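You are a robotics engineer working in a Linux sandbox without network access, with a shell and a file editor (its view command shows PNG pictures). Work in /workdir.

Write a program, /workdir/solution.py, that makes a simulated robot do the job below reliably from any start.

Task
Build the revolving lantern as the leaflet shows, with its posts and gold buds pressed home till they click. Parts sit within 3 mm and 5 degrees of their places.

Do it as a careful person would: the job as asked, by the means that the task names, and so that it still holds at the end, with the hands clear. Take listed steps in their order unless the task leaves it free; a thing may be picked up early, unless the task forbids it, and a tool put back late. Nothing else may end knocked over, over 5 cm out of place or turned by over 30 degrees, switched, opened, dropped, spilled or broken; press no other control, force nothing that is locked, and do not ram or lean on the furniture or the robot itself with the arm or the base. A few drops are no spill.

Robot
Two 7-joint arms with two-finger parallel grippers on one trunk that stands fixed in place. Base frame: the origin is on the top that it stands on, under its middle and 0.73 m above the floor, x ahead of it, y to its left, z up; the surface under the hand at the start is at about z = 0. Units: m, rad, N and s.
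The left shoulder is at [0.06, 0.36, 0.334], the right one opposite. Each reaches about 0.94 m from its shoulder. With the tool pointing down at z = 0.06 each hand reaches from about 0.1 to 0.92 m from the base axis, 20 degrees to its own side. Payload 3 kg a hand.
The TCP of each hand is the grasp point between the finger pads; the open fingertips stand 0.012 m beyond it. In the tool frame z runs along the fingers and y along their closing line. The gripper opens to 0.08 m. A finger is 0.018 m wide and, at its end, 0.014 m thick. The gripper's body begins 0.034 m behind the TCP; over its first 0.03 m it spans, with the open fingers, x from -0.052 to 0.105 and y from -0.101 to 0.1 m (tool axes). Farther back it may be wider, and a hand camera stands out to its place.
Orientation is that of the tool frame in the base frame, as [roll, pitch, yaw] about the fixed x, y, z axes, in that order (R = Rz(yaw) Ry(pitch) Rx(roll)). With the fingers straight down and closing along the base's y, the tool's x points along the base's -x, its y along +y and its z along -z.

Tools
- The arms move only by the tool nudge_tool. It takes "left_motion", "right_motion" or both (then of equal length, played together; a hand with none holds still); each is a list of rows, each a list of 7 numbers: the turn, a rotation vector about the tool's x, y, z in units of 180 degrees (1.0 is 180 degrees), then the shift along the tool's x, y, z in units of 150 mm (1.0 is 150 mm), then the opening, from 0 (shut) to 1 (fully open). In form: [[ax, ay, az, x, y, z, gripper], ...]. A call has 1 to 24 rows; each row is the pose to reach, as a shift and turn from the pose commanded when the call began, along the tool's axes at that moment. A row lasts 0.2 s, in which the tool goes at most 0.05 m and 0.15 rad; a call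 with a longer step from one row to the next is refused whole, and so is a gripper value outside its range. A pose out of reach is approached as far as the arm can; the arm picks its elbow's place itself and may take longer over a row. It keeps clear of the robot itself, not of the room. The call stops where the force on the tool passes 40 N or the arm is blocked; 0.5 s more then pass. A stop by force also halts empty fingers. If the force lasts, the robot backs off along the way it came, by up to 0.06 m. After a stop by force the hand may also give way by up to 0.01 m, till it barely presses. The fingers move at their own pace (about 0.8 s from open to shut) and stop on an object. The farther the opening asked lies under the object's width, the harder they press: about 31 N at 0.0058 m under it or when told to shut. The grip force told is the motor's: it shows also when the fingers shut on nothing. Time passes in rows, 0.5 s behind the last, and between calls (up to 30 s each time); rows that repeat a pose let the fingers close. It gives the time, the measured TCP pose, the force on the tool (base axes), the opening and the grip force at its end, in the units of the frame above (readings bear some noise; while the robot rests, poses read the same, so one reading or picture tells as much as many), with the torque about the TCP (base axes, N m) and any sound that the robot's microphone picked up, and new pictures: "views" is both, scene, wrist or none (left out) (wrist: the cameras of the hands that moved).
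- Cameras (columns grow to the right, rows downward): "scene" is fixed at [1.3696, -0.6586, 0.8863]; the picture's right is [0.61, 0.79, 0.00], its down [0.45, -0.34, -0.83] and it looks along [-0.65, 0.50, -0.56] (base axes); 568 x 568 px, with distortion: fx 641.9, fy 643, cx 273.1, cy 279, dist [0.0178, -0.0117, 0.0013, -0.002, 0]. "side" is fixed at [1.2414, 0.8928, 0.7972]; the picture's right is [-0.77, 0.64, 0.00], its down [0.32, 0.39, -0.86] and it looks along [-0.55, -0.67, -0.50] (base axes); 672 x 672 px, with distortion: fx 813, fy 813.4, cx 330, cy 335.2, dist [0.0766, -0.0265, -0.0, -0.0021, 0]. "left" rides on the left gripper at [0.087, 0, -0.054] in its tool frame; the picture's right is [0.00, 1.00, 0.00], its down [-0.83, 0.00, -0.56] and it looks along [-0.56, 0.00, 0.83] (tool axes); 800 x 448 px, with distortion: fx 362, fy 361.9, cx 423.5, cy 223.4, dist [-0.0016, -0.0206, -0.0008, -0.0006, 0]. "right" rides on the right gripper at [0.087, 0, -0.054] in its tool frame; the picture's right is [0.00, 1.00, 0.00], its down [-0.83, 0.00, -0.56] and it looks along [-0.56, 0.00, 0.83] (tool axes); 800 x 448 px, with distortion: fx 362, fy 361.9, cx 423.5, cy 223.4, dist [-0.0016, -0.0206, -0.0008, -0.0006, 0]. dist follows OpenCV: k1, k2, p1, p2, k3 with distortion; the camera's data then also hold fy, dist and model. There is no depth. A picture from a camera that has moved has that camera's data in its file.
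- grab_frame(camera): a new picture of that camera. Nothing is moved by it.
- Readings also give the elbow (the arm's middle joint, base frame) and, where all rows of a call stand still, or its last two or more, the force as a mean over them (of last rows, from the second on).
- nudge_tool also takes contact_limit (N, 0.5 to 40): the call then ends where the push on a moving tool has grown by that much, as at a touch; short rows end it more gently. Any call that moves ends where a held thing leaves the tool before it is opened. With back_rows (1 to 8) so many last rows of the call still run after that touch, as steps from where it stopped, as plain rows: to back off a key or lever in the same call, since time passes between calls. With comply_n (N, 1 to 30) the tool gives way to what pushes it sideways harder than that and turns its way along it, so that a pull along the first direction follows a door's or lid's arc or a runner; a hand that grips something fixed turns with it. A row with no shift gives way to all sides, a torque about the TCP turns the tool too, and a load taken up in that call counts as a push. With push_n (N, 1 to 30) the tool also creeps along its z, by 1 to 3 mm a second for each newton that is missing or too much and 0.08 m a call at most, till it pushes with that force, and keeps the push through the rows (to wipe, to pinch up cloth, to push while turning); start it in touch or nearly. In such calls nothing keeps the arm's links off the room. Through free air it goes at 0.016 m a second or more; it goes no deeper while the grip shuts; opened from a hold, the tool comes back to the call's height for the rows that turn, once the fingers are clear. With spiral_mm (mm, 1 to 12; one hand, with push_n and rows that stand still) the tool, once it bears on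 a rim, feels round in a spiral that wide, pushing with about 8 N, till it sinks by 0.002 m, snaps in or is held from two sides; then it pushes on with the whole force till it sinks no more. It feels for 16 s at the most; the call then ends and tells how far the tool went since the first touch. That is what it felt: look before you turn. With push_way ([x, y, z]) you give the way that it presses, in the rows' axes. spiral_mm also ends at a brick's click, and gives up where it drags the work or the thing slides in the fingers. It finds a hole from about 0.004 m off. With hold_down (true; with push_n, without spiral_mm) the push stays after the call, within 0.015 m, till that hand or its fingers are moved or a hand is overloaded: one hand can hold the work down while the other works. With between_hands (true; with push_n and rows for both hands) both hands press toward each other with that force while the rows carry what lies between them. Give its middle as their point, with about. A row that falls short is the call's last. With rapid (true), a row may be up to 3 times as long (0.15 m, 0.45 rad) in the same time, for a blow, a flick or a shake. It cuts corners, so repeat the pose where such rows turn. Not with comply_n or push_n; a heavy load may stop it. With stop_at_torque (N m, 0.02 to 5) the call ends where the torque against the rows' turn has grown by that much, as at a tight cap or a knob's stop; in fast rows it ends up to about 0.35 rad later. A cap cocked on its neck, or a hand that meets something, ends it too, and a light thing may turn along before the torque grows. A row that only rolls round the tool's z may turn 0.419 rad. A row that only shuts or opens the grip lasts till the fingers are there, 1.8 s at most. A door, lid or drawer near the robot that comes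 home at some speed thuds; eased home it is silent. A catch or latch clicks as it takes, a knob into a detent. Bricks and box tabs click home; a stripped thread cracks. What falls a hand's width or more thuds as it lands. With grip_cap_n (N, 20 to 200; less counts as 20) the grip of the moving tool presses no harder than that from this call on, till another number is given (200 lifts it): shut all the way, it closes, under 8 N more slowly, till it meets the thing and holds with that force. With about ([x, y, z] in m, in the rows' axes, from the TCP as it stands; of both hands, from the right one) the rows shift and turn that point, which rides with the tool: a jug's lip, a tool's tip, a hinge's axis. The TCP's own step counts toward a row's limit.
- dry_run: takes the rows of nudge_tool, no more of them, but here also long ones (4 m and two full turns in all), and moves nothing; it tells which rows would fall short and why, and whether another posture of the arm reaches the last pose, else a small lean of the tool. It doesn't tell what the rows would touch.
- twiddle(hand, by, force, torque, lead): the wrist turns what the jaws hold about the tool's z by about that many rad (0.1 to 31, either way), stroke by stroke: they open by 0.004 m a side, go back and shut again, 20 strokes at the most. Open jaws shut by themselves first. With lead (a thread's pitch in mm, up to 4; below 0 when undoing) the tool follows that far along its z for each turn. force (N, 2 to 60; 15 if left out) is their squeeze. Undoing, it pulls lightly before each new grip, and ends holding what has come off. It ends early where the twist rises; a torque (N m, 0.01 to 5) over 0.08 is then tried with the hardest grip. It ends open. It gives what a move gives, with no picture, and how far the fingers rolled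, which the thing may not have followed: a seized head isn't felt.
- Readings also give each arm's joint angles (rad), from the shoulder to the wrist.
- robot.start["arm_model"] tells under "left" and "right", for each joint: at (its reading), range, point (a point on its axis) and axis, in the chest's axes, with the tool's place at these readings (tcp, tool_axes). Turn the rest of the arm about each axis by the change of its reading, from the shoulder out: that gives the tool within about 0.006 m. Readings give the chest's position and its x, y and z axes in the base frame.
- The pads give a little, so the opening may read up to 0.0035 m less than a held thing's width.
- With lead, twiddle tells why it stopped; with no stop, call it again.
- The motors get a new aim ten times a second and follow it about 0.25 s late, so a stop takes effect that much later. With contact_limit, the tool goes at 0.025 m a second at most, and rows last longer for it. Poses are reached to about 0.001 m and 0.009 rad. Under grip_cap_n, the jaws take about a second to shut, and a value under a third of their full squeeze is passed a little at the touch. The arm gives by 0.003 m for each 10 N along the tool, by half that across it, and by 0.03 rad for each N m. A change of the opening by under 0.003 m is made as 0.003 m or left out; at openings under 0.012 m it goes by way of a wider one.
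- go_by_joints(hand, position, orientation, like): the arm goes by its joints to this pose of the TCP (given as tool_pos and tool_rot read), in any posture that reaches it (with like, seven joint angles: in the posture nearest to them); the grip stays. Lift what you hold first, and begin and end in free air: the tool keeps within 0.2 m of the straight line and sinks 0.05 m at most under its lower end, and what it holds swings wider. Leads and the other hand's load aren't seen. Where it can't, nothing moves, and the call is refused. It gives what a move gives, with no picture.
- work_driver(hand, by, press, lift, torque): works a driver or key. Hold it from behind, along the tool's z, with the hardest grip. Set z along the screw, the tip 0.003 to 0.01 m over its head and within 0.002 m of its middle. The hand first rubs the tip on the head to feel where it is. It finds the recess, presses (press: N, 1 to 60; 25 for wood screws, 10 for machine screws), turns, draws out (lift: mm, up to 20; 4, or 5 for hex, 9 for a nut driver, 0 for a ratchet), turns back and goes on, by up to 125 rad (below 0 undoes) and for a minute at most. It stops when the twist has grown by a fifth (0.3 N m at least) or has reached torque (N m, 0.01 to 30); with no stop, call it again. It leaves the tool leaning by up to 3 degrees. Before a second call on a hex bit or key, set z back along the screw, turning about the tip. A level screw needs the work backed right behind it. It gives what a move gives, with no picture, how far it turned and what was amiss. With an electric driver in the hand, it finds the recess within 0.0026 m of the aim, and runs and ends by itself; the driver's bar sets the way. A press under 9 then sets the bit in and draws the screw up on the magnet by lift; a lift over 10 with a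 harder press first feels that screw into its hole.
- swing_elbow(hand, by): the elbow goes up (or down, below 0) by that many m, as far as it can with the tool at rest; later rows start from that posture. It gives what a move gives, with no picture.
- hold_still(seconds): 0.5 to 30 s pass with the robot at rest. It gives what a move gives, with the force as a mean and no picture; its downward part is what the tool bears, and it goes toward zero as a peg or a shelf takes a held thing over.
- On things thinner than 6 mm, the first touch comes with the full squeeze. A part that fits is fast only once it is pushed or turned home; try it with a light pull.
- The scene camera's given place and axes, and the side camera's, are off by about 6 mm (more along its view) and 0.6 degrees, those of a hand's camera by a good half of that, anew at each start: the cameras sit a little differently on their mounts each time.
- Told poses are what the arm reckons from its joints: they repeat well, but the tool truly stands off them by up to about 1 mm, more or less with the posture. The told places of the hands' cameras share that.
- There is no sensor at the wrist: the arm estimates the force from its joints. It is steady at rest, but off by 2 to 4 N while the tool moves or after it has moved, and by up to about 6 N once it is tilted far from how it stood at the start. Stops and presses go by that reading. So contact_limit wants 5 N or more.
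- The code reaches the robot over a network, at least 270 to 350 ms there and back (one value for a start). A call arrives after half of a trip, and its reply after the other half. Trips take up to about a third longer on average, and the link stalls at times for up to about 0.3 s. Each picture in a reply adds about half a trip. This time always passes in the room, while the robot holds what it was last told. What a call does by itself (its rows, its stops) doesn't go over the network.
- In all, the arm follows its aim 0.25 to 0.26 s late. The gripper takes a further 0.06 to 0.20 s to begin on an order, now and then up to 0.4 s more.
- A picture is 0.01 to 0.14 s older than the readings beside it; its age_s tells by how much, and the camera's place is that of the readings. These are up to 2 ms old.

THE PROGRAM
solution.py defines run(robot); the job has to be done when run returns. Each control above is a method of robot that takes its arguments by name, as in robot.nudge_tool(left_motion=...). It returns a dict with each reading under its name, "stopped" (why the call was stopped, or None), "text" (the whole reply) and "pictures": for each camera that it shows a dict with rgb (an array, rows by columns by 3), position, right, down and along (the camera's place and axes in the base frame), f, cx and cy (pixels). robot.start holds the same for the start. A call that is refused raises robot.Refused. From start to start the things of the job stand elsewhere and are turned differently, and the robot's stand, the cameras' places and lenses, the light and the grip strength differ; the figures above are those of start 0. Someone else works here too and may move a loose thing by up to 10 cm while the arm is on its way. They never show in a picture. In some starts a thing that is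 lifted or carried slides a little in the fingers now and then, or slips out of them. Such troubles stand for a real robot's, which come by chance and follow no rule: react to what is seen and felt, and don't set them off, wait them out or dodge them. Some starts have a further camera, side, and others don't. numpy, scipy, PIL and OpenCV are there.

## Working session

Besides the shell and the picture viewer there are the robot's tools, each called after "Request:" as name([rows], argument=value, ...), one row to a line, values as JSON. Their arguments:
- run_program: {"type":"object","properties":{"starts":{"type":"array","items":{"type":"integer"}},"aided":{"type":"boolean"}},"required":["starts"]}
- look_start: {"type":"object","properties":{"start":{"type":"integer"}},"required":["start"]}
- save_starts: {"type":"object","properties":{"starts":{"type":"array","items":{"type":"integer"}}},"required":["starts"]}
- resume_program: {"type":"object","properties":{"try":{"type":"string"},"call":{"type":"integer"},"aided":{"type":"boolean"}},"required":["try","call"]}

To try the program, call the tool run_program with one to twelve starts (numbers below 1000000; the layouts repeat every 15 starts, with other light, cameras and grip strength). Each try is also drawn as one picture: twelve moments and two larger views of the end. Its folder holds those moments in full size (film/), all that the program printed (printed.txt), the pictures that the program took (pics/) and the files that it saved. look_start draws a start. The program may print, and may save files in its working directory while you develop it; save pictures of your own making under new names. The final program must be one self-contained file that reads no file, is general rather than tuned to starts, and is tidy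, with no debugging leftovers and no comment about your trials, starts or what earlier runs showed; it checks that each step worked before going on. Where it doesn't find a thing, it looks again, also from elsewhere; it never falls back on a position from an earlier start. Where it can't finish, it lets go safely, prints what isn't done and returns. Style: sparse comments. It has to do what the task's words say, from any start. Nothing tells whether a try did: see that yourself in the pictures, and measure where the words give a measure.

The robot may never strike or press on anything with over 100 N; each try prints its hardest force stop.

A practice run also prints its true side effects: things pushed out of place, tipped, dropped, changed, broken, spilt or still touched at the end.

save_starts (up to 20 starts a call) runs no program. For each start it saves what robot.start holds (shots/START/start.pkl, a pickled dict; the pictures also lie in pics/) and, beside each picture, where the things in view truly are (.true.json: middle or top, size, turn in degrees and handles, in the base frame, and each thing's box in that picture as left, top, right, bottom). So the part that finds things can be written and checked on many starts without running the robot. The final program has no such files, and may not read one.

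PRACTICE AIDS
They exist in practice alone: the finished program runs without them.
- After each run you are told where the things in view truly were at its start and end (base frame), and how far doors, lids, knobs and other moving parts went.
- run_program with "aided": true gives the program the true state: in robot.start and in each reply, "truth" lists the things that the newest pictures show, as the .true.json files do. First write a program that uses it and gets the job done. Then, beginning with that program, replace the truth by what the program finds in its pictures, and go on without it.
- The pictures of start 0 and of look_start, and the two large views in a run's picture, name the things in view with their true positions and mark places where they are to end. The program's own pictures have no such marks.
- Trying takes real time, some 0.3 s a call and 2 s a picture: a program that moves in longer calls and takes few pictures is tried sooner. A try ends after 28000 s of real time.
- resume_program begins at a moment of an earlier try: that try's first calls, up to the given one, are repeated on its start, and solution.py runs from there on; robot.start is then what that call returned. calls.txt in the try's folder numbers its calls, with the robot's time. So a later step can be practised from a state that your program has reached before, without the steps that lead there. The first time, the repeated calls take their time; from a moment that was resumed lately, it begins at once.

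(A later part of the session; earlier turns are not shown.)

```bash
cd /workdir && wc -l dev/src/*.py && ls runs | tail -30
```

```text
  112 dev/src/a_core.py
  121 dev/src/b_kin.py
  129 dev/src/c_shapes.py
  230 dev/src/d_sight.py
  105 dev/src/e_search.py
  119 dev/src/f_kit.py
  288 dev/src/g_scene.py
  163 dev/src/h_arm.py
  447 dev/src/i_job.py
 1714 total
017_start1010
017_start1011
017_start1013
017_start1014
017_start1015
017_start1018
017_start1019
018_start1020
018_start1021
018_start1022
018_start1023
018_start1024
018_start1026
018_start1027
018_start1028
018_start1029
018_start1031
018_start1032
018_start1033
019_start1027
020_start1035
020_start1036
020_start1037
020_start1040
020_start1041
020_start1042
020_start1043
020_start1044
020_start1045
020_start1046
```

```bash
cd /workdir/dev && cat src/a_core.py src/b_kin.py src/c_shapes.py
```

```text
"""Builds the revolving lantern: posts, lamp, drum, screens, top frame, buds."""
import itertools
import re
from contextlib import suppress
from dataclasses import dataclass
from functools import lru_cache

import cv2
import numpy as np
from numpy.linalg import inv
from scipy import ndimage
from scipy.spatial import cKDTree
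from scipy.spatial.transform import Rotation

X, Y, Z = np.eye(3)
DEG = np.pi / 180
CORNERS = np.array([[-1, 1], [1, 1], [1, -1], [-1, -1]])


class Trouble(Exception):
    """A step did not work."""


class NoWay(Trouble):
    """A move could not be begun."""


# ---------------------------------------------------------------- geometry

def unit(v):
    v = np.asarray(v, float)
    return v / np.maximum(np.linalg.norm(v, axis=-1, keepdims=True), 1e-12)


def rot(v):
    return cv2.Rodrigues(np.asarray(v, float))[0]


def rotvec(R):
    return Rotation.from_matrix(R[:3, :3]).as_rotvec()


def pose(p=(0, 0, 0), R=None):
    T = np.eye(4)
    T[:3, 3] = p
    if R is not None:
        T[:3, :3] = R[:3, :3]
    return T


def spin(v):
    return pose(R=rot(v))


def upright(p, yaw=0.0):
    return pose(p, rot(Z * yaw))


def pointing(p, axis):
    """A pose at p whose z lies along axis and whose y is level."""
    axis = unit(axis)
    return pose(p, rot(Z * np.arctan2(axis[1], axis[0])) @ rot(Y * np.arccos(np.clip(axis[2], -1, 1))))


def carry(T, points):
    return np.asarray(points, float) @ T[:3, :3].T + T[:3, 3]


def shifted(T, d):
    return pose(T[:3, 3] + d, T)


def at(T):
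    return T[:3, 3]


def yaw_of(T):
    return np.arctan2(T[1, 0], T[0, 0])


def tilt_of(T):
    return np.arccos(np.clip(T[2, 2], -1, 1))


def gap(a, b):
    return np.linalg.norm(np.asarray(a)[:2] - np.asarray(b)[:2])


def wrap(angle, period=2 * np.pi):
    return (angle + period / 2) % period - period / 2


def angle_between(A, B):
    return np.linalg.norm(rotvec(inv(A) @ B))


def twist_between(A, B):
    """The turn about its own z that brings A nearest to B."""
    R = inv(A) @ B
    return np.arctan2(R[1, 0] - R[0, 1], R[0, 0] + R[1, 1])


def roll_pitch_yaw(T):
    """Angles about the fixed axes; also right at a pitch of 90 degrees."""
    yaw = yaw_of(T)
    R = rot(-Z * yaw) @ T[:3, :3]
    return [np.arctan2(-R[1, 2], R[1, 1]), np.arctan2(-R[2, 0], R[0, 0]), yaw]


def hand_pose(p, yaw=0.0, pitch=0.0, roll=0.0):
    """Fingers down; at yaw 0 the camera is on the robot's side, and pitch raises it."""
    return pose(p, rot(Z * yaw) @ rot(Y * pitch) @ rot(X * roll) @ np.diag([-1.0, 1, -1]))


# ---------------------------------------------------------------- arm model

def box(x, y, z):
    """Centre and half sizes from three ranges in mm; a single number means plus and minus."""
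    spans = np.array([(-r, r) if np.isscalar(r) else r for r in (x, y, z)]) / 1000
    return np.array([spans.mean(1), (spans[:, 1] - spans[:, 0]) / 2])


def box_corners(boxes, signs=np.array(list(itertools.product((-1, 1), repeat=3)))):
    return (boxes[:, None, 0] + boxes[:, None, 1] * signs).reshape(-1, 3)


def box_distance(boxes, points):
    if not len(points):
        return np.inf
    d = np.abs(points[:, None] - boxes[:, 0]) - boxes[:, 1]
    return (np.linalg.norm(np.maximum(d, 0), axis=2) + np.minimum(d.max(2), 0)).min()


HAND_BOXES = np.array([
    box(21, 102, (-64, -34)), box(32, 102, (-126, -64)),
    box((-52, -20), 22, (-86, -36)), box((70, 106), 18, (-80, -36)), box((30, 85), 10, (-110, -65)),
    box(46, 46, (-165, -100)), box(42, 92, (-160, -110))])


@lru_cache
def finger_boxes(opening):
    w = opening * 500
    return np.array([box(half, sorted((s * w, s * (w + thick))), z) for s in (-1, 1)
                     for half, thick, z in ((9, 14, (0, 12)), (9, 18, (-12, 0)), (11, 26, (-34, -12)))])


class Kinematics:
    """Forward and inverse kinematics of one arm, for many postures at once."""
    LOW_MARGIN = np.array([0.16, 0.16, 0.16, 0.5, 0.16, 0.16, 0.16])
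    HIGH_MARGIN = np.array([0.16, 0.16, 0.16, 0.06, 0.16, 0.16, 0.16])
    SPARED = np.array([1, 1, 1, 0.2, 1, 1, 1])

    def __init__(self, model, chest):
        self.ref = np.array(model['at'])
        self.low, self.high = np.array(model['range']).T
        self.points = carry(chest, model['point'])
        self.axes = unit(model['axis']) @ chest[:3, :3].T
        self.tool = chest @ pose(model['tcp'], Rotation.from_matrix(np.array(model['tool_axes']).T).as_matrix())
        self.cross = np.array([np.cross(np.eye(3), a) for a in self.axes])

    def forward(self, q):
        """Tool poses, joint points and joint axes."""
        q = np.atleast_2d(q) - self.ref
        T = np.tile(np.eye(4), (len(q), 1, 1))
        points, axes = [], []
        for p, a, K, angle in zip(self.points, self.axes, self.cross, q.T[:, :, None, None]):
            points.append(T[:, :3, :3] @ p + T[:, :3, 3])
            axes.append(T[:, :3, :3] @ a)
            R = np.eye(3) + np.sin(angle) * K + (1 - np.cos(angle)) * (K @ K)
            T[:, :3, 3] = points[-1] - T[:, :3, :3] @ R @ p
            T[:, :3, :3] = T[:, :3, :3] @ R
        return T @ self.tool, np.stack(points, 1), np.stack(axes, 1)

    def strain(self, q):
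        """Cost of a posture and its gradient: elbow up, wrist straight, away from the limits."""
        weight = np.array([0.0, 0.0, 0.5, 0.0, 0.05, 0.0, 0.02])
        off = q - (self.low + self.high) / 2
        over = np.sign(off) * np.maximum(np.abs(off) - (self.high - self.low) / 2 + 0.6, 0)
        return (weight * off ** 2 + 4 * over ** 2).sum(-1), 2 * weight * off + 8 * over

    def inverse(self, targets, seeds, relax=True, spare=0.0, rounds=40):
        """Postures for the targets, and whether each one got there well inside the limits."""
        q = np.array(seeds, float)
        for k in range(rounds + 1):
            T, points, axes = self.forward(q)
            turn = Rotation.from_matrix(targets[:, :3, :3] @ T[:, :3, :3].transpose(0, 2, 1)).as_rotvec()
            error = np.c_[targets[:, :3, 3] - T[:, :3, 3], 0.3 * turn]
            if k == rounds or not relax and np.abs(error).max() < 1e-5:
                break
            J = np.concatenate([np.cross(axes, T[:, None, :3, 3] - points), 0.3 * axes], 2)
            solve = J @ np.linalg.inv(J.transpose(0, 2, 1) @ J + 2e-4 * np.eye(6))
            drift = -0.25 * self.strain(q)[1] * (relax and k < rounds - 6)
            step = drift + np.einsum('nij,nj->ni', solve, error - np.einsum('nij,ni->nj', J, drift))
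            step /= np.maximum(np.abs(step).max(1, keepdims=True) / 0.4, 1)
            q = np.clip(q + step, self.low + 0.05, self.high - 0.05)
        inside = (np.minimum(q - self.low - self.LOW_MARGIN, self.high - self.HIGH_MARGIN - q) > spare * self.SPARED).all(1)
        return q, inside & (np.linalg.norm(error, axis=1) < 5e-4)

    def postures(self, targets, near, spare=0.0):
        """Elbow-up postures that reach the poses, as (cost, number of the pose, joints), the best first."""
        wrists = [(0.0, -2.4), (0.0, -0.8), (0.0, 0.8), (1.4, -2.0), (-1.4, -2.0), (1.4, 0.4), (-1.4, 0.4)]
        number = np.repeat(np.arange(len(targets)), len(wrists))
        reach = np.array(targets)[number, :3, 3] - self.points[0]
        swing = np.arctan2(reach[:, 1], reach[:, 0]) * np.sign(self.axes[0, 2])
        seeds = np.tile([[0.0, 0.2, 0.0, 2.1, roll, 1.0, twist] for roll, twist in wrists], (len(targets), 1))
        seeds[:, 0] = swing
        q, good = self.inverse(np.array(targets)[number], seeds, spare=spare)
        good &= (np.abs(q[:, 2]) < 0.75 - 3 * spare) & (np.abs(q[:, 0] - swing) < 1.4 - spare)
        cost = self.strain(q)[0] + 0.02 * ((q - near) ** 2).sum(1) + 2 * (reach[:, :2] ** 2).sum(1)
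        found = []
        for k in np.flatnonzero(good)[np.argsort(cost[good])]:
            if all(n != number[k] or np.abs(q[k] - other).max() > 0.3 for _, n, other in found):
                found.append((cost[k], number[k], q[k]))
        return found

    def gate(self, tool, q, level):
        """A pose at a level, over the tool's or near that, in which the arm is at ease; and its posture."""
        outward = unit((at(tool) - self.points[0]) * (1, 1, 0))
        gates = np.array([shifted(tool, Z * max(level - at(tool)[2], 0) + outward * d) for d in (0, 0.06, -0.06, 0.12)])
        postures, good = self.inverse(gates, [q] * len(gates), relax=False)
        return next(((T, p) for T, p, fits in zip(gates, postures, good) if fits and p[3] < 2.85), None)

    def balls(self, q):
        """Balls round the wrist, forearm and upper arm: centres (n, k, 3) and radii (k)."""
        T, points, axes = self.forward(q)
        shoulder, elbow, wrist, along = points[:, 0], points[:, 3], points[:, 5], T[:, :3, 2]
        bulge = -np.sign(self.points[0, 1]) * axes[:, 5]
        sway = np.clip(0.15 / (np.abs(np.atleast_2d(q)[:, 5:6]) + 0.01), 0, 0.8)  # a straight wrist rolls freely
        centres = [T[:, :3, 3] - d * along for d in (0.175, 0.215)] + [wrist - 0.025 * bulge]
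        centres += [wrist + 0.085 * (np.cos(sway) * bulge + s * np.sin(sway) * np.cross(bulge, axes[:, 4])) for s in (-1, 1)]
        centres += [wrist + s * (elbow - wrist) + d * bulge for s, d in zip((0.2, 0.4, 0.6, 0.8, 1), (0.06, 0.04, 0.015, 0, 0))]
        centres += [shoulder + s * (points[:, 2] - shoulder) for s in (0.4, 0.6, 0.8, 1.0)]
        return np.stack(centres, 1), np.array([52, 55, 64, 68, 68, 68, 72, 75, 75, 90, 105, 105, 105, 105]) / 1000


# ---------------------------------------------------------------- shapes

TABLE, RED, MAROON, PINK, YELLOW, GOLD, WOOD, WHITE, GREEN, DARK, PLAIN = range(-1, 10)


class Solid:
    """A convex body of one colour, made of stacked polygons."""

    def __init__(self, colour, rings):
        self.colour, self.rings = colour, rings
        ahead = np.roll(rings, -1, 1)
        sides = unit(np.cross(ahead[:-1] - rings[:-1], rings[1:] - rings[:-1]))
        cap = np.broadcast_to(Z, rings[:1].shape)
        faces = np.r_[-cap, sides, cap]
        self.normals = np.r_[[-Z, Z], sides.reshape(-1, 3)]
        self.offsets = (self.normals * np.r_[rings[[0, -1], 0], rings[:-1].reshape(-1, 3)]).sum(1)
        # Each edge: its two ends and the normals of its two faces.
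        self.edges = np.r_[np.stack([rings, ahead, faces[:-1], faces[1:]], 2),
                           np.stack([rings[:-1], rings[1:], np.roll(sides, 1, 1), sides], 2)].reshape(-1, 4, 3)


def brick(colour, centre, half):
    return Solid(colour, np.array([[centre + half * (i, j, k) for i, j in CORNERS[::-1]] for k in (-1, 1)]))


def block(colour, x, y, z):
    return brick(colour, *box(x, y, z))


def rod(colour, profile, centre=(0, 0), sides=20):
    """A round body from (radius, height) pairs in mm."""
    angle = np.linspace(0, 2 * np.pi, sides, endpoint=False)
    circle = np.c_[np.cos(angle), np.sin(angle)] * (1 + (np.pi / sides) ** 2 / 4)
    return Solid(colour, np.array([np.c_[centre + r * circle, np.full(sides, z)] for r, z in profile]) / 1000)


class Shape:
    """Solids joined into one part, with points along their edges and over their skin."""

    def __init__(self, solids, spacing=0.004, skin=0.008):
        self.solids = solids
        self.colours = np.array([s.colour for s in solids])
        self.normals = np.concatenate([s.normals for s in solids])
        self.offsets = np.concatenate([s.offsets for s in solids])
        self.first = np.cumsum([0] + [len(s.offsets) for s in solids[:-1]])
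        spans = np.array([(s.rings.min((0, 1)), s.rings.max((0, 1))) for s in solids])
        self.boxes = np.stack([spans.mean(1), (spans[:, 1] - spans[:, 0]) / 2], 1)
        low, high = spans[:, 0].min(0), spans[:, 1].max(0)
        self.middle, self.radius = (low + high) / 2, np.linalg.norm(high - low) / 2

        edges = np.concatenate([s.edges for s in solids])
        owner = np.repeat(np.arange(len(solids)), [len(s.edges) for s in solids])
        run = edges[:, 1] - edges[:, 0]
        count = np.ceil(np.linalg.norm(run, axis=1) / spacing).astype(int)
        index = np.repeat(np.arange(len(edges)), count)
        share = np.concatenate([(np.arange(n) + 0.5) / n for n in count])
        self.points = edges[index, 0] + share[:, None] * run[index]
        self.runs, self.faces, self.owner = (run / count[:, None])[index], edges[index, 2:], owner[index]

        grid = np.stack(np.meshgrid(*[np.linspace(a, b, int((b - a) / skin) + 2) for a, b in zip(low, high)]), -1)
        grid = grid.reshape(-1, 3)
        depth = np.maximum.reduceat(grid @ self.normals.T - self.offsets, self.first, 1).min(1)
        cloud = np.r_[edges[:, 0], self.points, grid[(depth < 1e-4) & (depth > -skin)]]
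        self.cloud = cloud[np.unique(np.round(cloud / spacing), axis=0, return_index=True)[1]]

    def cast(self, origin, rays):
        """Distance along each ray to the first solid that it meets, and that solid's number."""
        slope = rays @ self.normals.T
        reach = (self.offsets - self.normals @ origin) / np.where(slope == 0, 1e-12, slope)
        enter = np.maximum.reduceat(np.where(slope < 0, reach, -np.inf), self.first, 1)
        leave = np.minimum.reduceat(np.where(slope >= 0, reach, np.inf), self.first, 1)
        enter[(enter > leave) | (enter < 0)] = np.inf
        return enter.min(1), enter.argmin(1)


class Thing:
    """A shape at a place."""

    def __init__(self, shape, place):
        self.shape, self.pose = shape, place

    def moved(self, move):
        return Thing(self.shape, move @ self.pose)

    @property
    def middle(self):
        return carry(self.pose, self.shape.middle)

    @property
    def cloud(self):
        return carry(self.pose, self.shape.cloud)

    @property
    def bottom(self):
        return self.cloud[:, 2].min()


def screen_shape(colour):
    return Shape([block(colour, 54.5, 0.4, (9, 131))] + [block(WOOD, 54.5, 2, z) for z in ((0, 9), (131, 140))]
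                 + [block(WOOD, x, 2, (0, 140)) for x in ((-63.5, -54.5), (54.5, 63.5))])


# The kit, in mm. Each part's origin is the middle of its underside; the base's and the tray's, of their top.
TRAY_TOP, BASE_TOP, PITCH = 0.012, 0.040, 0.068
BASE = Shape([block(RED, 85, 85, (-0.2, 0)), block(PLAIN, 85, 85, (-20, -0.2)), rod(PLAIN, [(22, 0), (22, 8)])]
             + [block(DARK, (x - 5.4, x + 5.4), (y - 5.4, y + 5.4), (-1, 0.03)) for x, y in CORNERS * 68],
             spacing=0.003)
POST = Shape([block(MAROON, sorted((2.75 * x, 8 * x)), sorted((2.75 * y, 8 * y)), (14, 154)) for x, y in CORNERS]
             + [block(WOOD, 5, 5, (0, 14)), block(MAROON, 4, 4, (14, 154)),
                rod(WOOD, [(3.5, 154), (3.5, 171), (2, 176)], sides=12)])
YELLOW_SCREEN, PINK_SCREEN = screen_shape(YELLOW), screen_shape(PINK)
LAMP = Shape([rod(WHITE, [(18, 0), (18, 24), (8, 27)]), rod(GOLD, [(8, 27), (8, 66), (4.5, 78)], sides=16),
              rod(PLAIN, [(2, 78), (2, 112)], sides=8)])
DRUM = Shape([rod(GOLD, [(45.5, 83), (45.5, 86)]), rod(PLAIN, [(46, 0), (46, 83)], sides=32),
              rod(GREEN, [(46.05, 2), (46.05, 8.5)], sides=32), rod(GREEN, [(46.05, 74), (46.05, 81)], sides=32),
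              rod(PLAIN, [(8, 86), (8, 105)], sides=12)], spacing=0.006)
FRAME_BARS = [(82, span) for span in ((-82, -54), 7, (54, 82))]
FRAME = Shape([block(colour, *spans, z) for colour, z in ((RED, (7.8, 8)), (PLAIN, (0, 7.8)))
               for bar in FRAME_BARS for spans in (bar, bar[::-1])]
              + [rod(PLAIN, [(4.4, 7), (4.4, 8.03)], c, sides=12) for c in CORNERS * 68]
              + [rod(GOLD, [(10.5, 8), (10.5, 32), (9, 34)])])
BUD = Shape([rod(GOLD, [(9.5, 0), (11, 1.5), (11, 14), (8, 22), (0.7, 30)], sides=16)], spacing=0.002, skin=0.005)
TRAY = Shape([block(WOOD, 160, 430, (-12, 0)), block(WOOD, (-160, -152), 430, (0, 8))], spacing=0.006, skin=1)
LEAFLET = Shape([block(WHITE, (-1, 0), 210, (0, 30)), block(WHITE, (-1, 0), 210, (30, 297))], spacing=0.008, skin=0.012)
COUNTER = Shape([block(PLAIN, 300, (0, 50), (0, 85)), block(PLAIN, 300, (50, 150), (0, 170))], spacing=0.015, skin=0.015)
POST_RACK = Shape([block(WOOD, 15, 28, (-2, 14))])
SCREEN_RACK = Shape([block(WOOD, span, 28, (-4, 20)) for span in ((-50, -32), (32, 50))])
```

```bash
cd /workdir/dev && cat src/d_sight.py src/e_search.py
```

```text
# ---------------------------------------------------------------- pictures

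# Ranges of log(red / green), log(green / blue) and log(red), each relative to the tray's wood.
TINTS = {RED: ((0.55, 3), (-1.2, 0.3), (-3, 0.5)), MAROON: ((0.2, 3), (-0.17, 0.22), (-4, -0.05)),
         PINK: ((0.22, 0.56), (-1, -0.25), (-1, 1)), YELLOW: ((-0.1, 0.4), (0.35, 2), (-1.2, 1)),
         GOLD: ((-0.05, 0.42), (0.1, 0.6), (-1.1, 1)), WOOD: ((-0.1, 0.22), (-0.11, 0.24), (-0.6, 1)),
         WHITE: ((-0.3, -0.03), (-0.6, -0.15), (-0.4, 1)), GREEN: ((-3, -0.14), (-0.4, 0.6), (-3, -0.2)),
         DARK: ((-1, 3), (-2, 1), (-5, -0.85)), TABLE: ((-0.18, 0.14), (-0.45, -0.02), (-3, -0.42))}


class Camera:
    """A hand camera: where it sits on the tool, and its colour balance."""

    def __init__(self, picture, tool):
        axes = np.array([picture['right'], picture['down'], picture['along']]).T
        self.mount = inv(tool) @ pose(picture['position'], Rotation.from_matrix(axes).as_matrix())
        self.focus = np.array([picture['f'], picture.get('fy', picture['f'])])
        self.centre = np.array([picture['cx'], picture['cy']])
        self.dist = np.array(picture.get('dist', np.zeros(5)), float)
        self.size = np.array(picture['rgb'].shape[1::-1])
        self.tray = np.array([190.0, 170.0, 120.0])


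class View:
    """One picture with the pose it was taken from, and what stood in its way."""

    def __init__(self, camera, rgb, tool, opening, blockers=()):
        self.camera, self.tool, self.blockers = camera, tool, blockers
        self.rgb = cv2.GaussianBlur(np.ascontiguousarray(rgb, np.uint8), (0, 0), 0.7)
        self.fingers = finger_boxes(opening)

    @property
    def pose(self):
        return self.tool @ self.camera.mount

    def project(self, points):
        """Pixels of points; those outside the picture get a negative column."""
        local = carry(inv(self.pose), points)
        x, y = np.moveaxis(local[..., :2] / np.maximum(local[..., 2:], 1e-6), -1, 0).clip(-3, 3)
        k1, k2, p1, p2, k3 = self.camera.dist
        r = np.minimum(x * x + y * y, 2.5)
        bend = 1 + r * (k1 + r * (k2 + r * k3))
        flat = np.stack([x * bend + 2 * p1 * x * y + p2 * (r + 2 * x * x),
                         y * bend + 2 * p2 * x * y + p1 * (r + 2 * y * y)], -1)
        return flat * self.camera.focus + self.camera.centre

    def shows(self, points, border=4):
        """Which points lie in the picture and clear of the fingers."""
        uv = self.project(points)
        good = ((uv > border) & (uv < self.camera.size - border)).all(-1)
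        eye = at(self.camera.mount)
        rays = carry(inv(self.tool), points) - eye
        good &= rays @ self.camera.mount[:3, 2] > 0.01
        for centre, half in self.fingers:
            a, b = [(centre + s * (half + 0.002) - eye) / np.where(rays == 0, 1e-9, rays) for s in (-1, 1)]
            enter, leave = np.minimum(a, b).max(-1), np.maximum(a, b).min(-1)
            good &= (enter > leave) | (leave < 0)
        return good

    def sample(self, uv):
        """Balanced colours at pixels; the tray is 1 in each channel."""
        rgb = cv2.remap(self.rgb, uv.astype(np.float32), None, cv2.INTER_LINEAR, borderMode=cv2.BORDER_REPLICATE)
        return rgb / self.camera.tray.astype(np.float32)


def likeness(rgb, colour):
    """How well balanced colours match one of the kit's, from 0 to 1."""
    r, g, b = np.moveaxis(np.log(np.maximum(rgb, 0) + 0.02), -1, 0)
    match = 1.0
    for value, (low, high), soft in zip((r - g, g - b, r), TINTS[colour], (0.08, 0.1, 0.2)):
        match = match * np.clip(np.minimum(value - low, high - value) / soft + 0.5, 0, 1)
    return match


def first_hit(things, eye, rays):
    """Distance, colour, thing number and solid number of what each ray meets first."""
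    far, what = np.full(len(rays), np.inf), np.full((3, len(rays)), -1)
    for k, thing in enumerate(things):
        towards = thing.middle - eye
        near = np.flatnonzero(towards @ towards - (rays @ towards).clip(0) ** 2 < thing.shape.radius ** 2)
        if len(near):
            reach, solid = thing.shape.cast(carry(inv(thing.pose), eye), rays[near] @ thing.pose[:3, :3])
            first = reach < far[near]
            near, solid = near[first], solid[first]
            far[near], what[:, near] = reach[first], (thing.shape.colours[solid], np.full(len(near), k), solid)
    return far, *what


class Outline:
    """The colour edges of a thing that a view should show, and where the picture has them."""

    def __init__(self, thing, view, others):
        shape, eye = thing.shape, at(view.pose)
        self.view = view
        facing = np.einsum('nfi,ni->nf', shape.faces, carry(inv(thing.pose), eye) - shape.points) > 0
        sharp = np.einsum('ni,ni->n', shape.faces[:, 0], shape.faces[:, 1]) < 0.5
        use = np.where(sharp, facing.any(1), facing[:, 0] != facing[:, 1]) & (shape.colours[shape.owner] != PLAIN)
        use[use] = view.shows(carry(thing.pose, shape.points[use]))
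        points, runs = carry(thing.pose, shape.points[use]), shape.runs[use] @ thing.pose[:3, :3].T
        sight, far = unit(points - eye), np.linalg.norm(points - eye, axis=1)
        across, pixel = unit(np.cross(sight, runs)), 1 / view.camera.focus[0]
        rays = unit(np.r_[sight - 1.3 * pixel * across, sight + 1.3 * pixel * across])
        hits = first_hit([thing, *others, *view.blockers], eye, rays)
        reach, colour, which, solid = (h.reshape(2, -1) for h in hits)
        own = (which == 0) & (solid == shape.owner[use])
        good = (own[0] != own[1]) & (colour[0] != colour[1]) & (reach.min(0) > far - 0.012)
        self.points, self.runs = points[good], runs[good]
        self.inner, self.outer = np.where(own[0], colour, colour[::-1])[:, good]
        self.across = (across * np.where(own[0], 1, -1)[:, None])[good]

    def measure(self, move, reach):
        """Finds each edge within reach pixels of where it is expected after the move."""
        uv, ahead, beside = self.view.project(
            carry(move, [self.points, self.points + 0.1 * self.runs, self.points + 1e-4 * self.across]))
        self.length = (np.linalg.norm(ahead - uv, axis=1) * 10).clip(0, 12)
        self.normal = unit((ahead - uv)[:, ::-1] * (1, -1))
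        self.normal *= np.sign((self.normal * (beside - uv)).sum(1))[:, None]
        steps = np.arange(-reach - 2, reach + 2.01, 0.5)
        rgb = self.view.sample(uv[:, None] + steps[:, None] * self.normal[:, None])
        change = np.linalg.norm(rgb[:, 2:] - rgb[:, :-2], axis=2)[:, 2:-2]
        before, slope, after = change[:, :-2], change[:, 1:-1], change[:, 2:]
        gate = np.zeros_like(slope)
        for colour in np.unique(self.inner):
            match = likeness(rgb[self.inner == colour], colour)
            gate[self.inner == colour] = match[:, :-8] * (1 - match[:, 8:])
        for colour in {TABLE, RED} & set(self.outer.tolist()):
            rows = (self.outer == colour) & (self.inner != DARK)
            if rows.any():
                match = likeness(rgb[rows], colour)
                gate[rows] = np.maximum(gate[rows], 0.8 * match[:, 8:] * (1 - match[:, :-8]))
        score = gate * np.minimum(slope / 0.06, 1) * (slope >= before) * (slope > after)
        merit = score * np.sqrt(slope) * np.exp(-0.7 * (steps[4:-4] / reach) ** 2)
        best = np.arange(len(uv)), merit.argmax(1)
        bow = np.minimum(before[best] - 2 * slope[best] + after[best], -1e-6)
        offset = steps[4:-4][best[1]] + np.clip(0.25 * (before[best] - after[best]) / bow, -0.25, 0.25)
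        self.found, self.trust = uv + offset[:, None] * self.normal, score[best]

    def errors(self, move, slack):
        """Errors in pixels, their weights, the points, and the errors' change with a shift of each point."""
        points = carry(move, self.points)
        error = ((self.view.project(points) - self.found) * self.normal).sum(1)
        seen = self.view.pose
        local = carry(inv(seen), points)
        pull = self.normal * self.view.camera.focus / local[:, 2:]
        pull = np.c_[pull, -(pull * local[:, :2]).sum(1) / local[:, 2]] @ seen[:3, :3].T
        return error, self.length * self.trust / (1 + (error / slack) ** 2) ** 2, points, pull


def outlines(group, views, others):
    lines = (Outline(t, view, [o for o in (*group, *others) if o is not t]) for t in group for view in views)
    return [line for line in lines if len(line.points) > 3]


def support(lines, move=np.eye(4)):
    """The share of the expected edges that the pictures have."""
    for line in lines:
        line.measure(move, 2.5)
    return sum(line.errors(move, 2.5)[1].sum() for line in lines) / (sum(line.length.sum() for line in lines) + 20)


def swelling(pull):
    """The errors' change as all outlines swell, by one pixel and by one millimetre."""
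    return np.c_[np.ones(len(pull)), np.linalg.norm(pull, axis=1) / 1000]


def fit(group, views, others, spread, pivot=None, reaches=(10, 5, 2.5)):
    """The rigid move that brings things to where the pictures have them, and its support.

    spread: how far they may be off, in mm along and degrees about the pivot's axes."""
    pivot = pose(group[0].middle) if pivot is None else pivot
    stiffness = np.diag(1 / np.r_[np.array(spread) * np.repeat([0.001, DEG], 3), 0.3, 0.2] ** 2)
    state, move = np.zeros(8), np.eye(4)
    for reach in reaches:
        lines, undo = outlines([t.moved(move) for t in group], views, others), inv(move)
        for line in lines:
            line.measure(np.eye(4), reach)
        for slack in (reach, reach / 2, reach / 2) if lines else ():
            error, weight, points, pull = map(np.concatenate, zip(*(line.errors(move @ undo, slack) for line in lines)))
            lever = np.cross(points - at(move @ pivot), pull)
            J = np.c_[pull @ pivot[:3, :3], lever @ pivot[:3, :3], swelling(pull)]
            error, weight = error + J[:, 6:] @ state[6:], weight / 6
            state -= np.linalg.solve(J.T * weight @ J + stiffness, J.T @ (weight * error) + stiffness @ state)
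            move = pivot @ pose(state[:3], rot(state[3:6])) @ inv(pivot)
    return move, support(lines, move @ undo)


def refit(group, views, others, spread, pivot=None):
    """The better of a fit that looks close by and one that looks farther."""
    fits = (fit(group, views, others, spread, pivot, reaches) for reaches in ((8, 4, 2.5), (24, 12, 5, 2.5)))
    return max(fits, key=lambda result: result[1])


def register(view, group, others, pivot):
    """Corrects a view's pose by things whose places are known."""
    move, share = fit(group, [view], others, (1, 1, 1, 0.2, 0.2, 0.2), pivot, (4, 2.5))
    if share > 0.25:
        view.tool = inv(move) @ view.tool


def balance(camera, views, base):
    """Sets the camera's colour balance by the tray round the base."""
    line = np.linspace(-0.12, 0.12, 25)
    ring = carry(base, [(x, y, TRAY_TOP - BASE_TOP) for x in line for y in line if max(abs(x), abs(y)) > 0.105])
    colours = [view.sample(view.project(ring)[None])[0, view.shows(ring)] for view in views]
    camera.tray = camera.tray * np.median(np.concatenate(colours), 0)


def calibrate(camera, views, place, others):
    """Corrects the camera's mount from several views of the base; gives the base's pose and support."""
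    stiffness = np.diag(1 / np.r_[[0.01] * 3, [0.02] * 3, 0.05, 0.05, 0.0005, 0.001, 0.001, 0.1, 0.3, 0.2] ** 2)
    state = np.zeros(14)
    for reach in (24, 16, 8, 4, 2.5, 2.5):
        lines, undo = outlines([Thing(BASE, place)], views, others), inv(place)
        for line in lines:
            line.measure(np.eye(4), reach)
        for slack in (reach, reach / 2, reach / 3) if lines else ():
            A, b = stiffness.copy(), stiffness @ state
            for line in lines:
                error, weight, points, pull = line.errors(place @ undo, slack)
                seen = line.view.pose
                J = np.c_[-pull @ seen[:3, :3], -np.cross(points - at(seen), pull) @ seen[:3, :3],
                          pull, np.cross(points - at(place), pull), swelling(pull)]
                A, b = A + J.T * weight @ J / 6, b + J.T @ (weight * (error + J[:, 12:] @ state[12:])) / 6
            step = -np.linalg.solve(A, b)
            state += step
            camera.mount = camera.mount @ pose(step[:3], rot(step[3:6]))
            place = pose(at(place) + step[6:9], rot(step[9:12]) @ place[:3, :3])
    return place, support(lines, place @ undo)


# ---------------------------------------------------------------- searching

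CELL = 0.004


def cover(view, things):
    """For each pixel, the height in cm of the tallest known thing that shows there; fingers count as 255."""
    patches = [(255, carry(view.tool, box_corners(b[None] + [[0], [0.002]]))) for b in view.fingers]
    for thing in (*things, *view.blockers):
        for solid in thing.shape.solids:
            corners = carry(thing.pose, solid.rings.reshape(-1, 3))
            patches.append((max(int(corners[:, 2].max() * 100) + 1, 0), corners))
    heights, seen = np.zeros(view.camera.size[::-1], np.uint8), view.pose
    for height, corners in sorted(patches, key=lambda patch: patch[0]):
        if ((corners - at(seen)) @ seen[:3, 2]).min() > 0.005:
            cv2.fillConvexPoly(heights, cv2.convexHull(view.project(corners).astype(np.int32)), height)
    return cv2.dilate(heights, np.ones((5, 5), np.uint8))


class Chart:
    """Maps of how much each place looks like a colour, over the views that have it clear of known things."""

    def __init__(self, views, known, low, high, table=(-np.inf, np.inf)):
        self.views, self.covers, self.maps = views, [cover(view, known) for view in views], {}
        self.table, self.lines = table, [np.arange(a, b, CELL) for a, b in zip(low, high)]
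        self.grid = np.stack(np.meshgrid(*self.lines, [0.0]), -1)[:, :, 0]

    def map(self, colour, z):
        """The sum of likenesses and the number of views at each place."""
        key = colour, round(z / CELL)
        if key not in self.maps:
            points = self.grid + Z * key[1] * CELL
            total, count = self.maps[key] = np.zeros((2, *points.shape[:2]), np.float32)
            for view, heights in zip(self.views, self.covers):
                uv = view.project(points).astype(np.float32)
                clear = cv2.remap(heights, uv, None, cv2.INTER_NEAREST, borderValue=255) < max(z * 100, 0.5)
                if z < 0.03:
                    eye = at(view.pose)
                    behind = (eye + (points - eye) * eye[2] / (eye[2] - z))[..., :2]
                    clear &= ((behind > self.table[0]) & (behind < self.table[1])).all(-1)
                total[clear] += likeness(view.sample(uv)[clear], colour)
                count += clear
        return self.maps[key]

    def match(self, solids, stance):
        """How well solids in this stance stand out from their surroundings at each place."""
        layers = {}
        for solid in solids:
            corners = carry(stance, solid.rings.reshape(-1, 3))
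            low, high = corners[:, 2].min(), corners[:, 2].max()
            top = max((low + high) / 2, high - 0.012)
            for z in np.arange(top, low - 1e-6, -0.05) if solid.colour == MAROON else [top]:
                layers.setdefault((solid.colour, round(z, 3)), []).append(corners[:, :2])
        scores = []
        for (colour, z), plans in layers.items():
            half = int(np.abs(np.concatenate(plans)).max() / CELL) + 5
            inside = np.zeros((2 * half + 1, 2 * half + 1), np.uint8)
            for plan in plans:
                cv2.fillConvexPoly(inside, cv2.convexHull(((plan / CELL + half) * 16).astype(np.int32)), 1, shift=4)
            if colour == GREEN:
                inside -= cv2.erode(inside, np.ones((3, 3), np.uint8))
            ring = cv2.dilate(inside, np.ones((7, 7), np.uint8)) - inside
            total, count = self.map(colour, z)
            wide = cv2.morphologyEx(total / (count + 0.01), cv2.MORPH_OPEN, np.ones_like(inside))
            (inner, seen), (outer, seen_round) = (
                [cv2.filter2D(m, -1, mask / mask.sum()) for m in (total - wide * count, count)]
                for mask in (inside, ring))
            scores.append(np.clip(inner / (seen + 0.3) - outer / (seen_round + 0.01), 0, 1))
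        return np.prod(scores, 0) ** (1 / len(scores))

    def peaks(self, solids, stances, count):
        """The likeliest places, each as its stances with the best first."""
        scores = np.array([self.match(solids, stance) for stance in stances])
        best = scores.max(0)
        rows, columns = np.nonzero((best == ndimage.maximum_filter(best, 9)) & (best > 0.02))
        for k in np.argsort(-best[rows, columns])[:count]:
            around = tuple(slice(max(i - 3, 0), i + 4) for i in (rows[k], columns[k]))
            local = scores[(slice(None), *around)].reshape(len(stances), -1)
            places = self.grid[around].reshape(-1, 3)[local.argmax(1)]
            yield [shifted(stances[s], places[s]) for s in np.argsort(-local.max(1))]


def best_views(thing, views, count):
    """The views that show most of a thing, and largest."""
    points = thing.cloud[::len(thing.shape.cloud) // 20]
    merit = np.array([view.shows(points).mean() / np.linalg.norm(at(view.pose) - thing.middle) for view in views])
    return [views[k] for k in np.argsort(-merit)[:count] if merit[k] > 0]


def identify(guesses, views, known, spread):
    """Fits each guess at one thing; gives the best of them and its support."""
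    views, results = best_views(guesses[0], views, 10), []
    for guess in guesses:
        move, share = fit([guess], views, known, spread, reaches=(14, 7, 4, 2.5))
        results.append((share, guess.moved(move)))
    share, thing = max(results, key=lambda result: result[0])
    return thing, share


def resting(shape, z, tilts=(0,), turns=(0,)):
    """Poses of a shape that rests at height z with its middle over the origin; angles in degrees."""
    poses = [spin(Z * turn * DEG) @ spin(Y * tilt * DEG) for tilt in tilts for turn in turns]
    return [shifted(p, np.r_[-carry(p, shape.middle)[:2], z - carry(p, shape.cloud)[:, 2].min()]) for p in poses]
```

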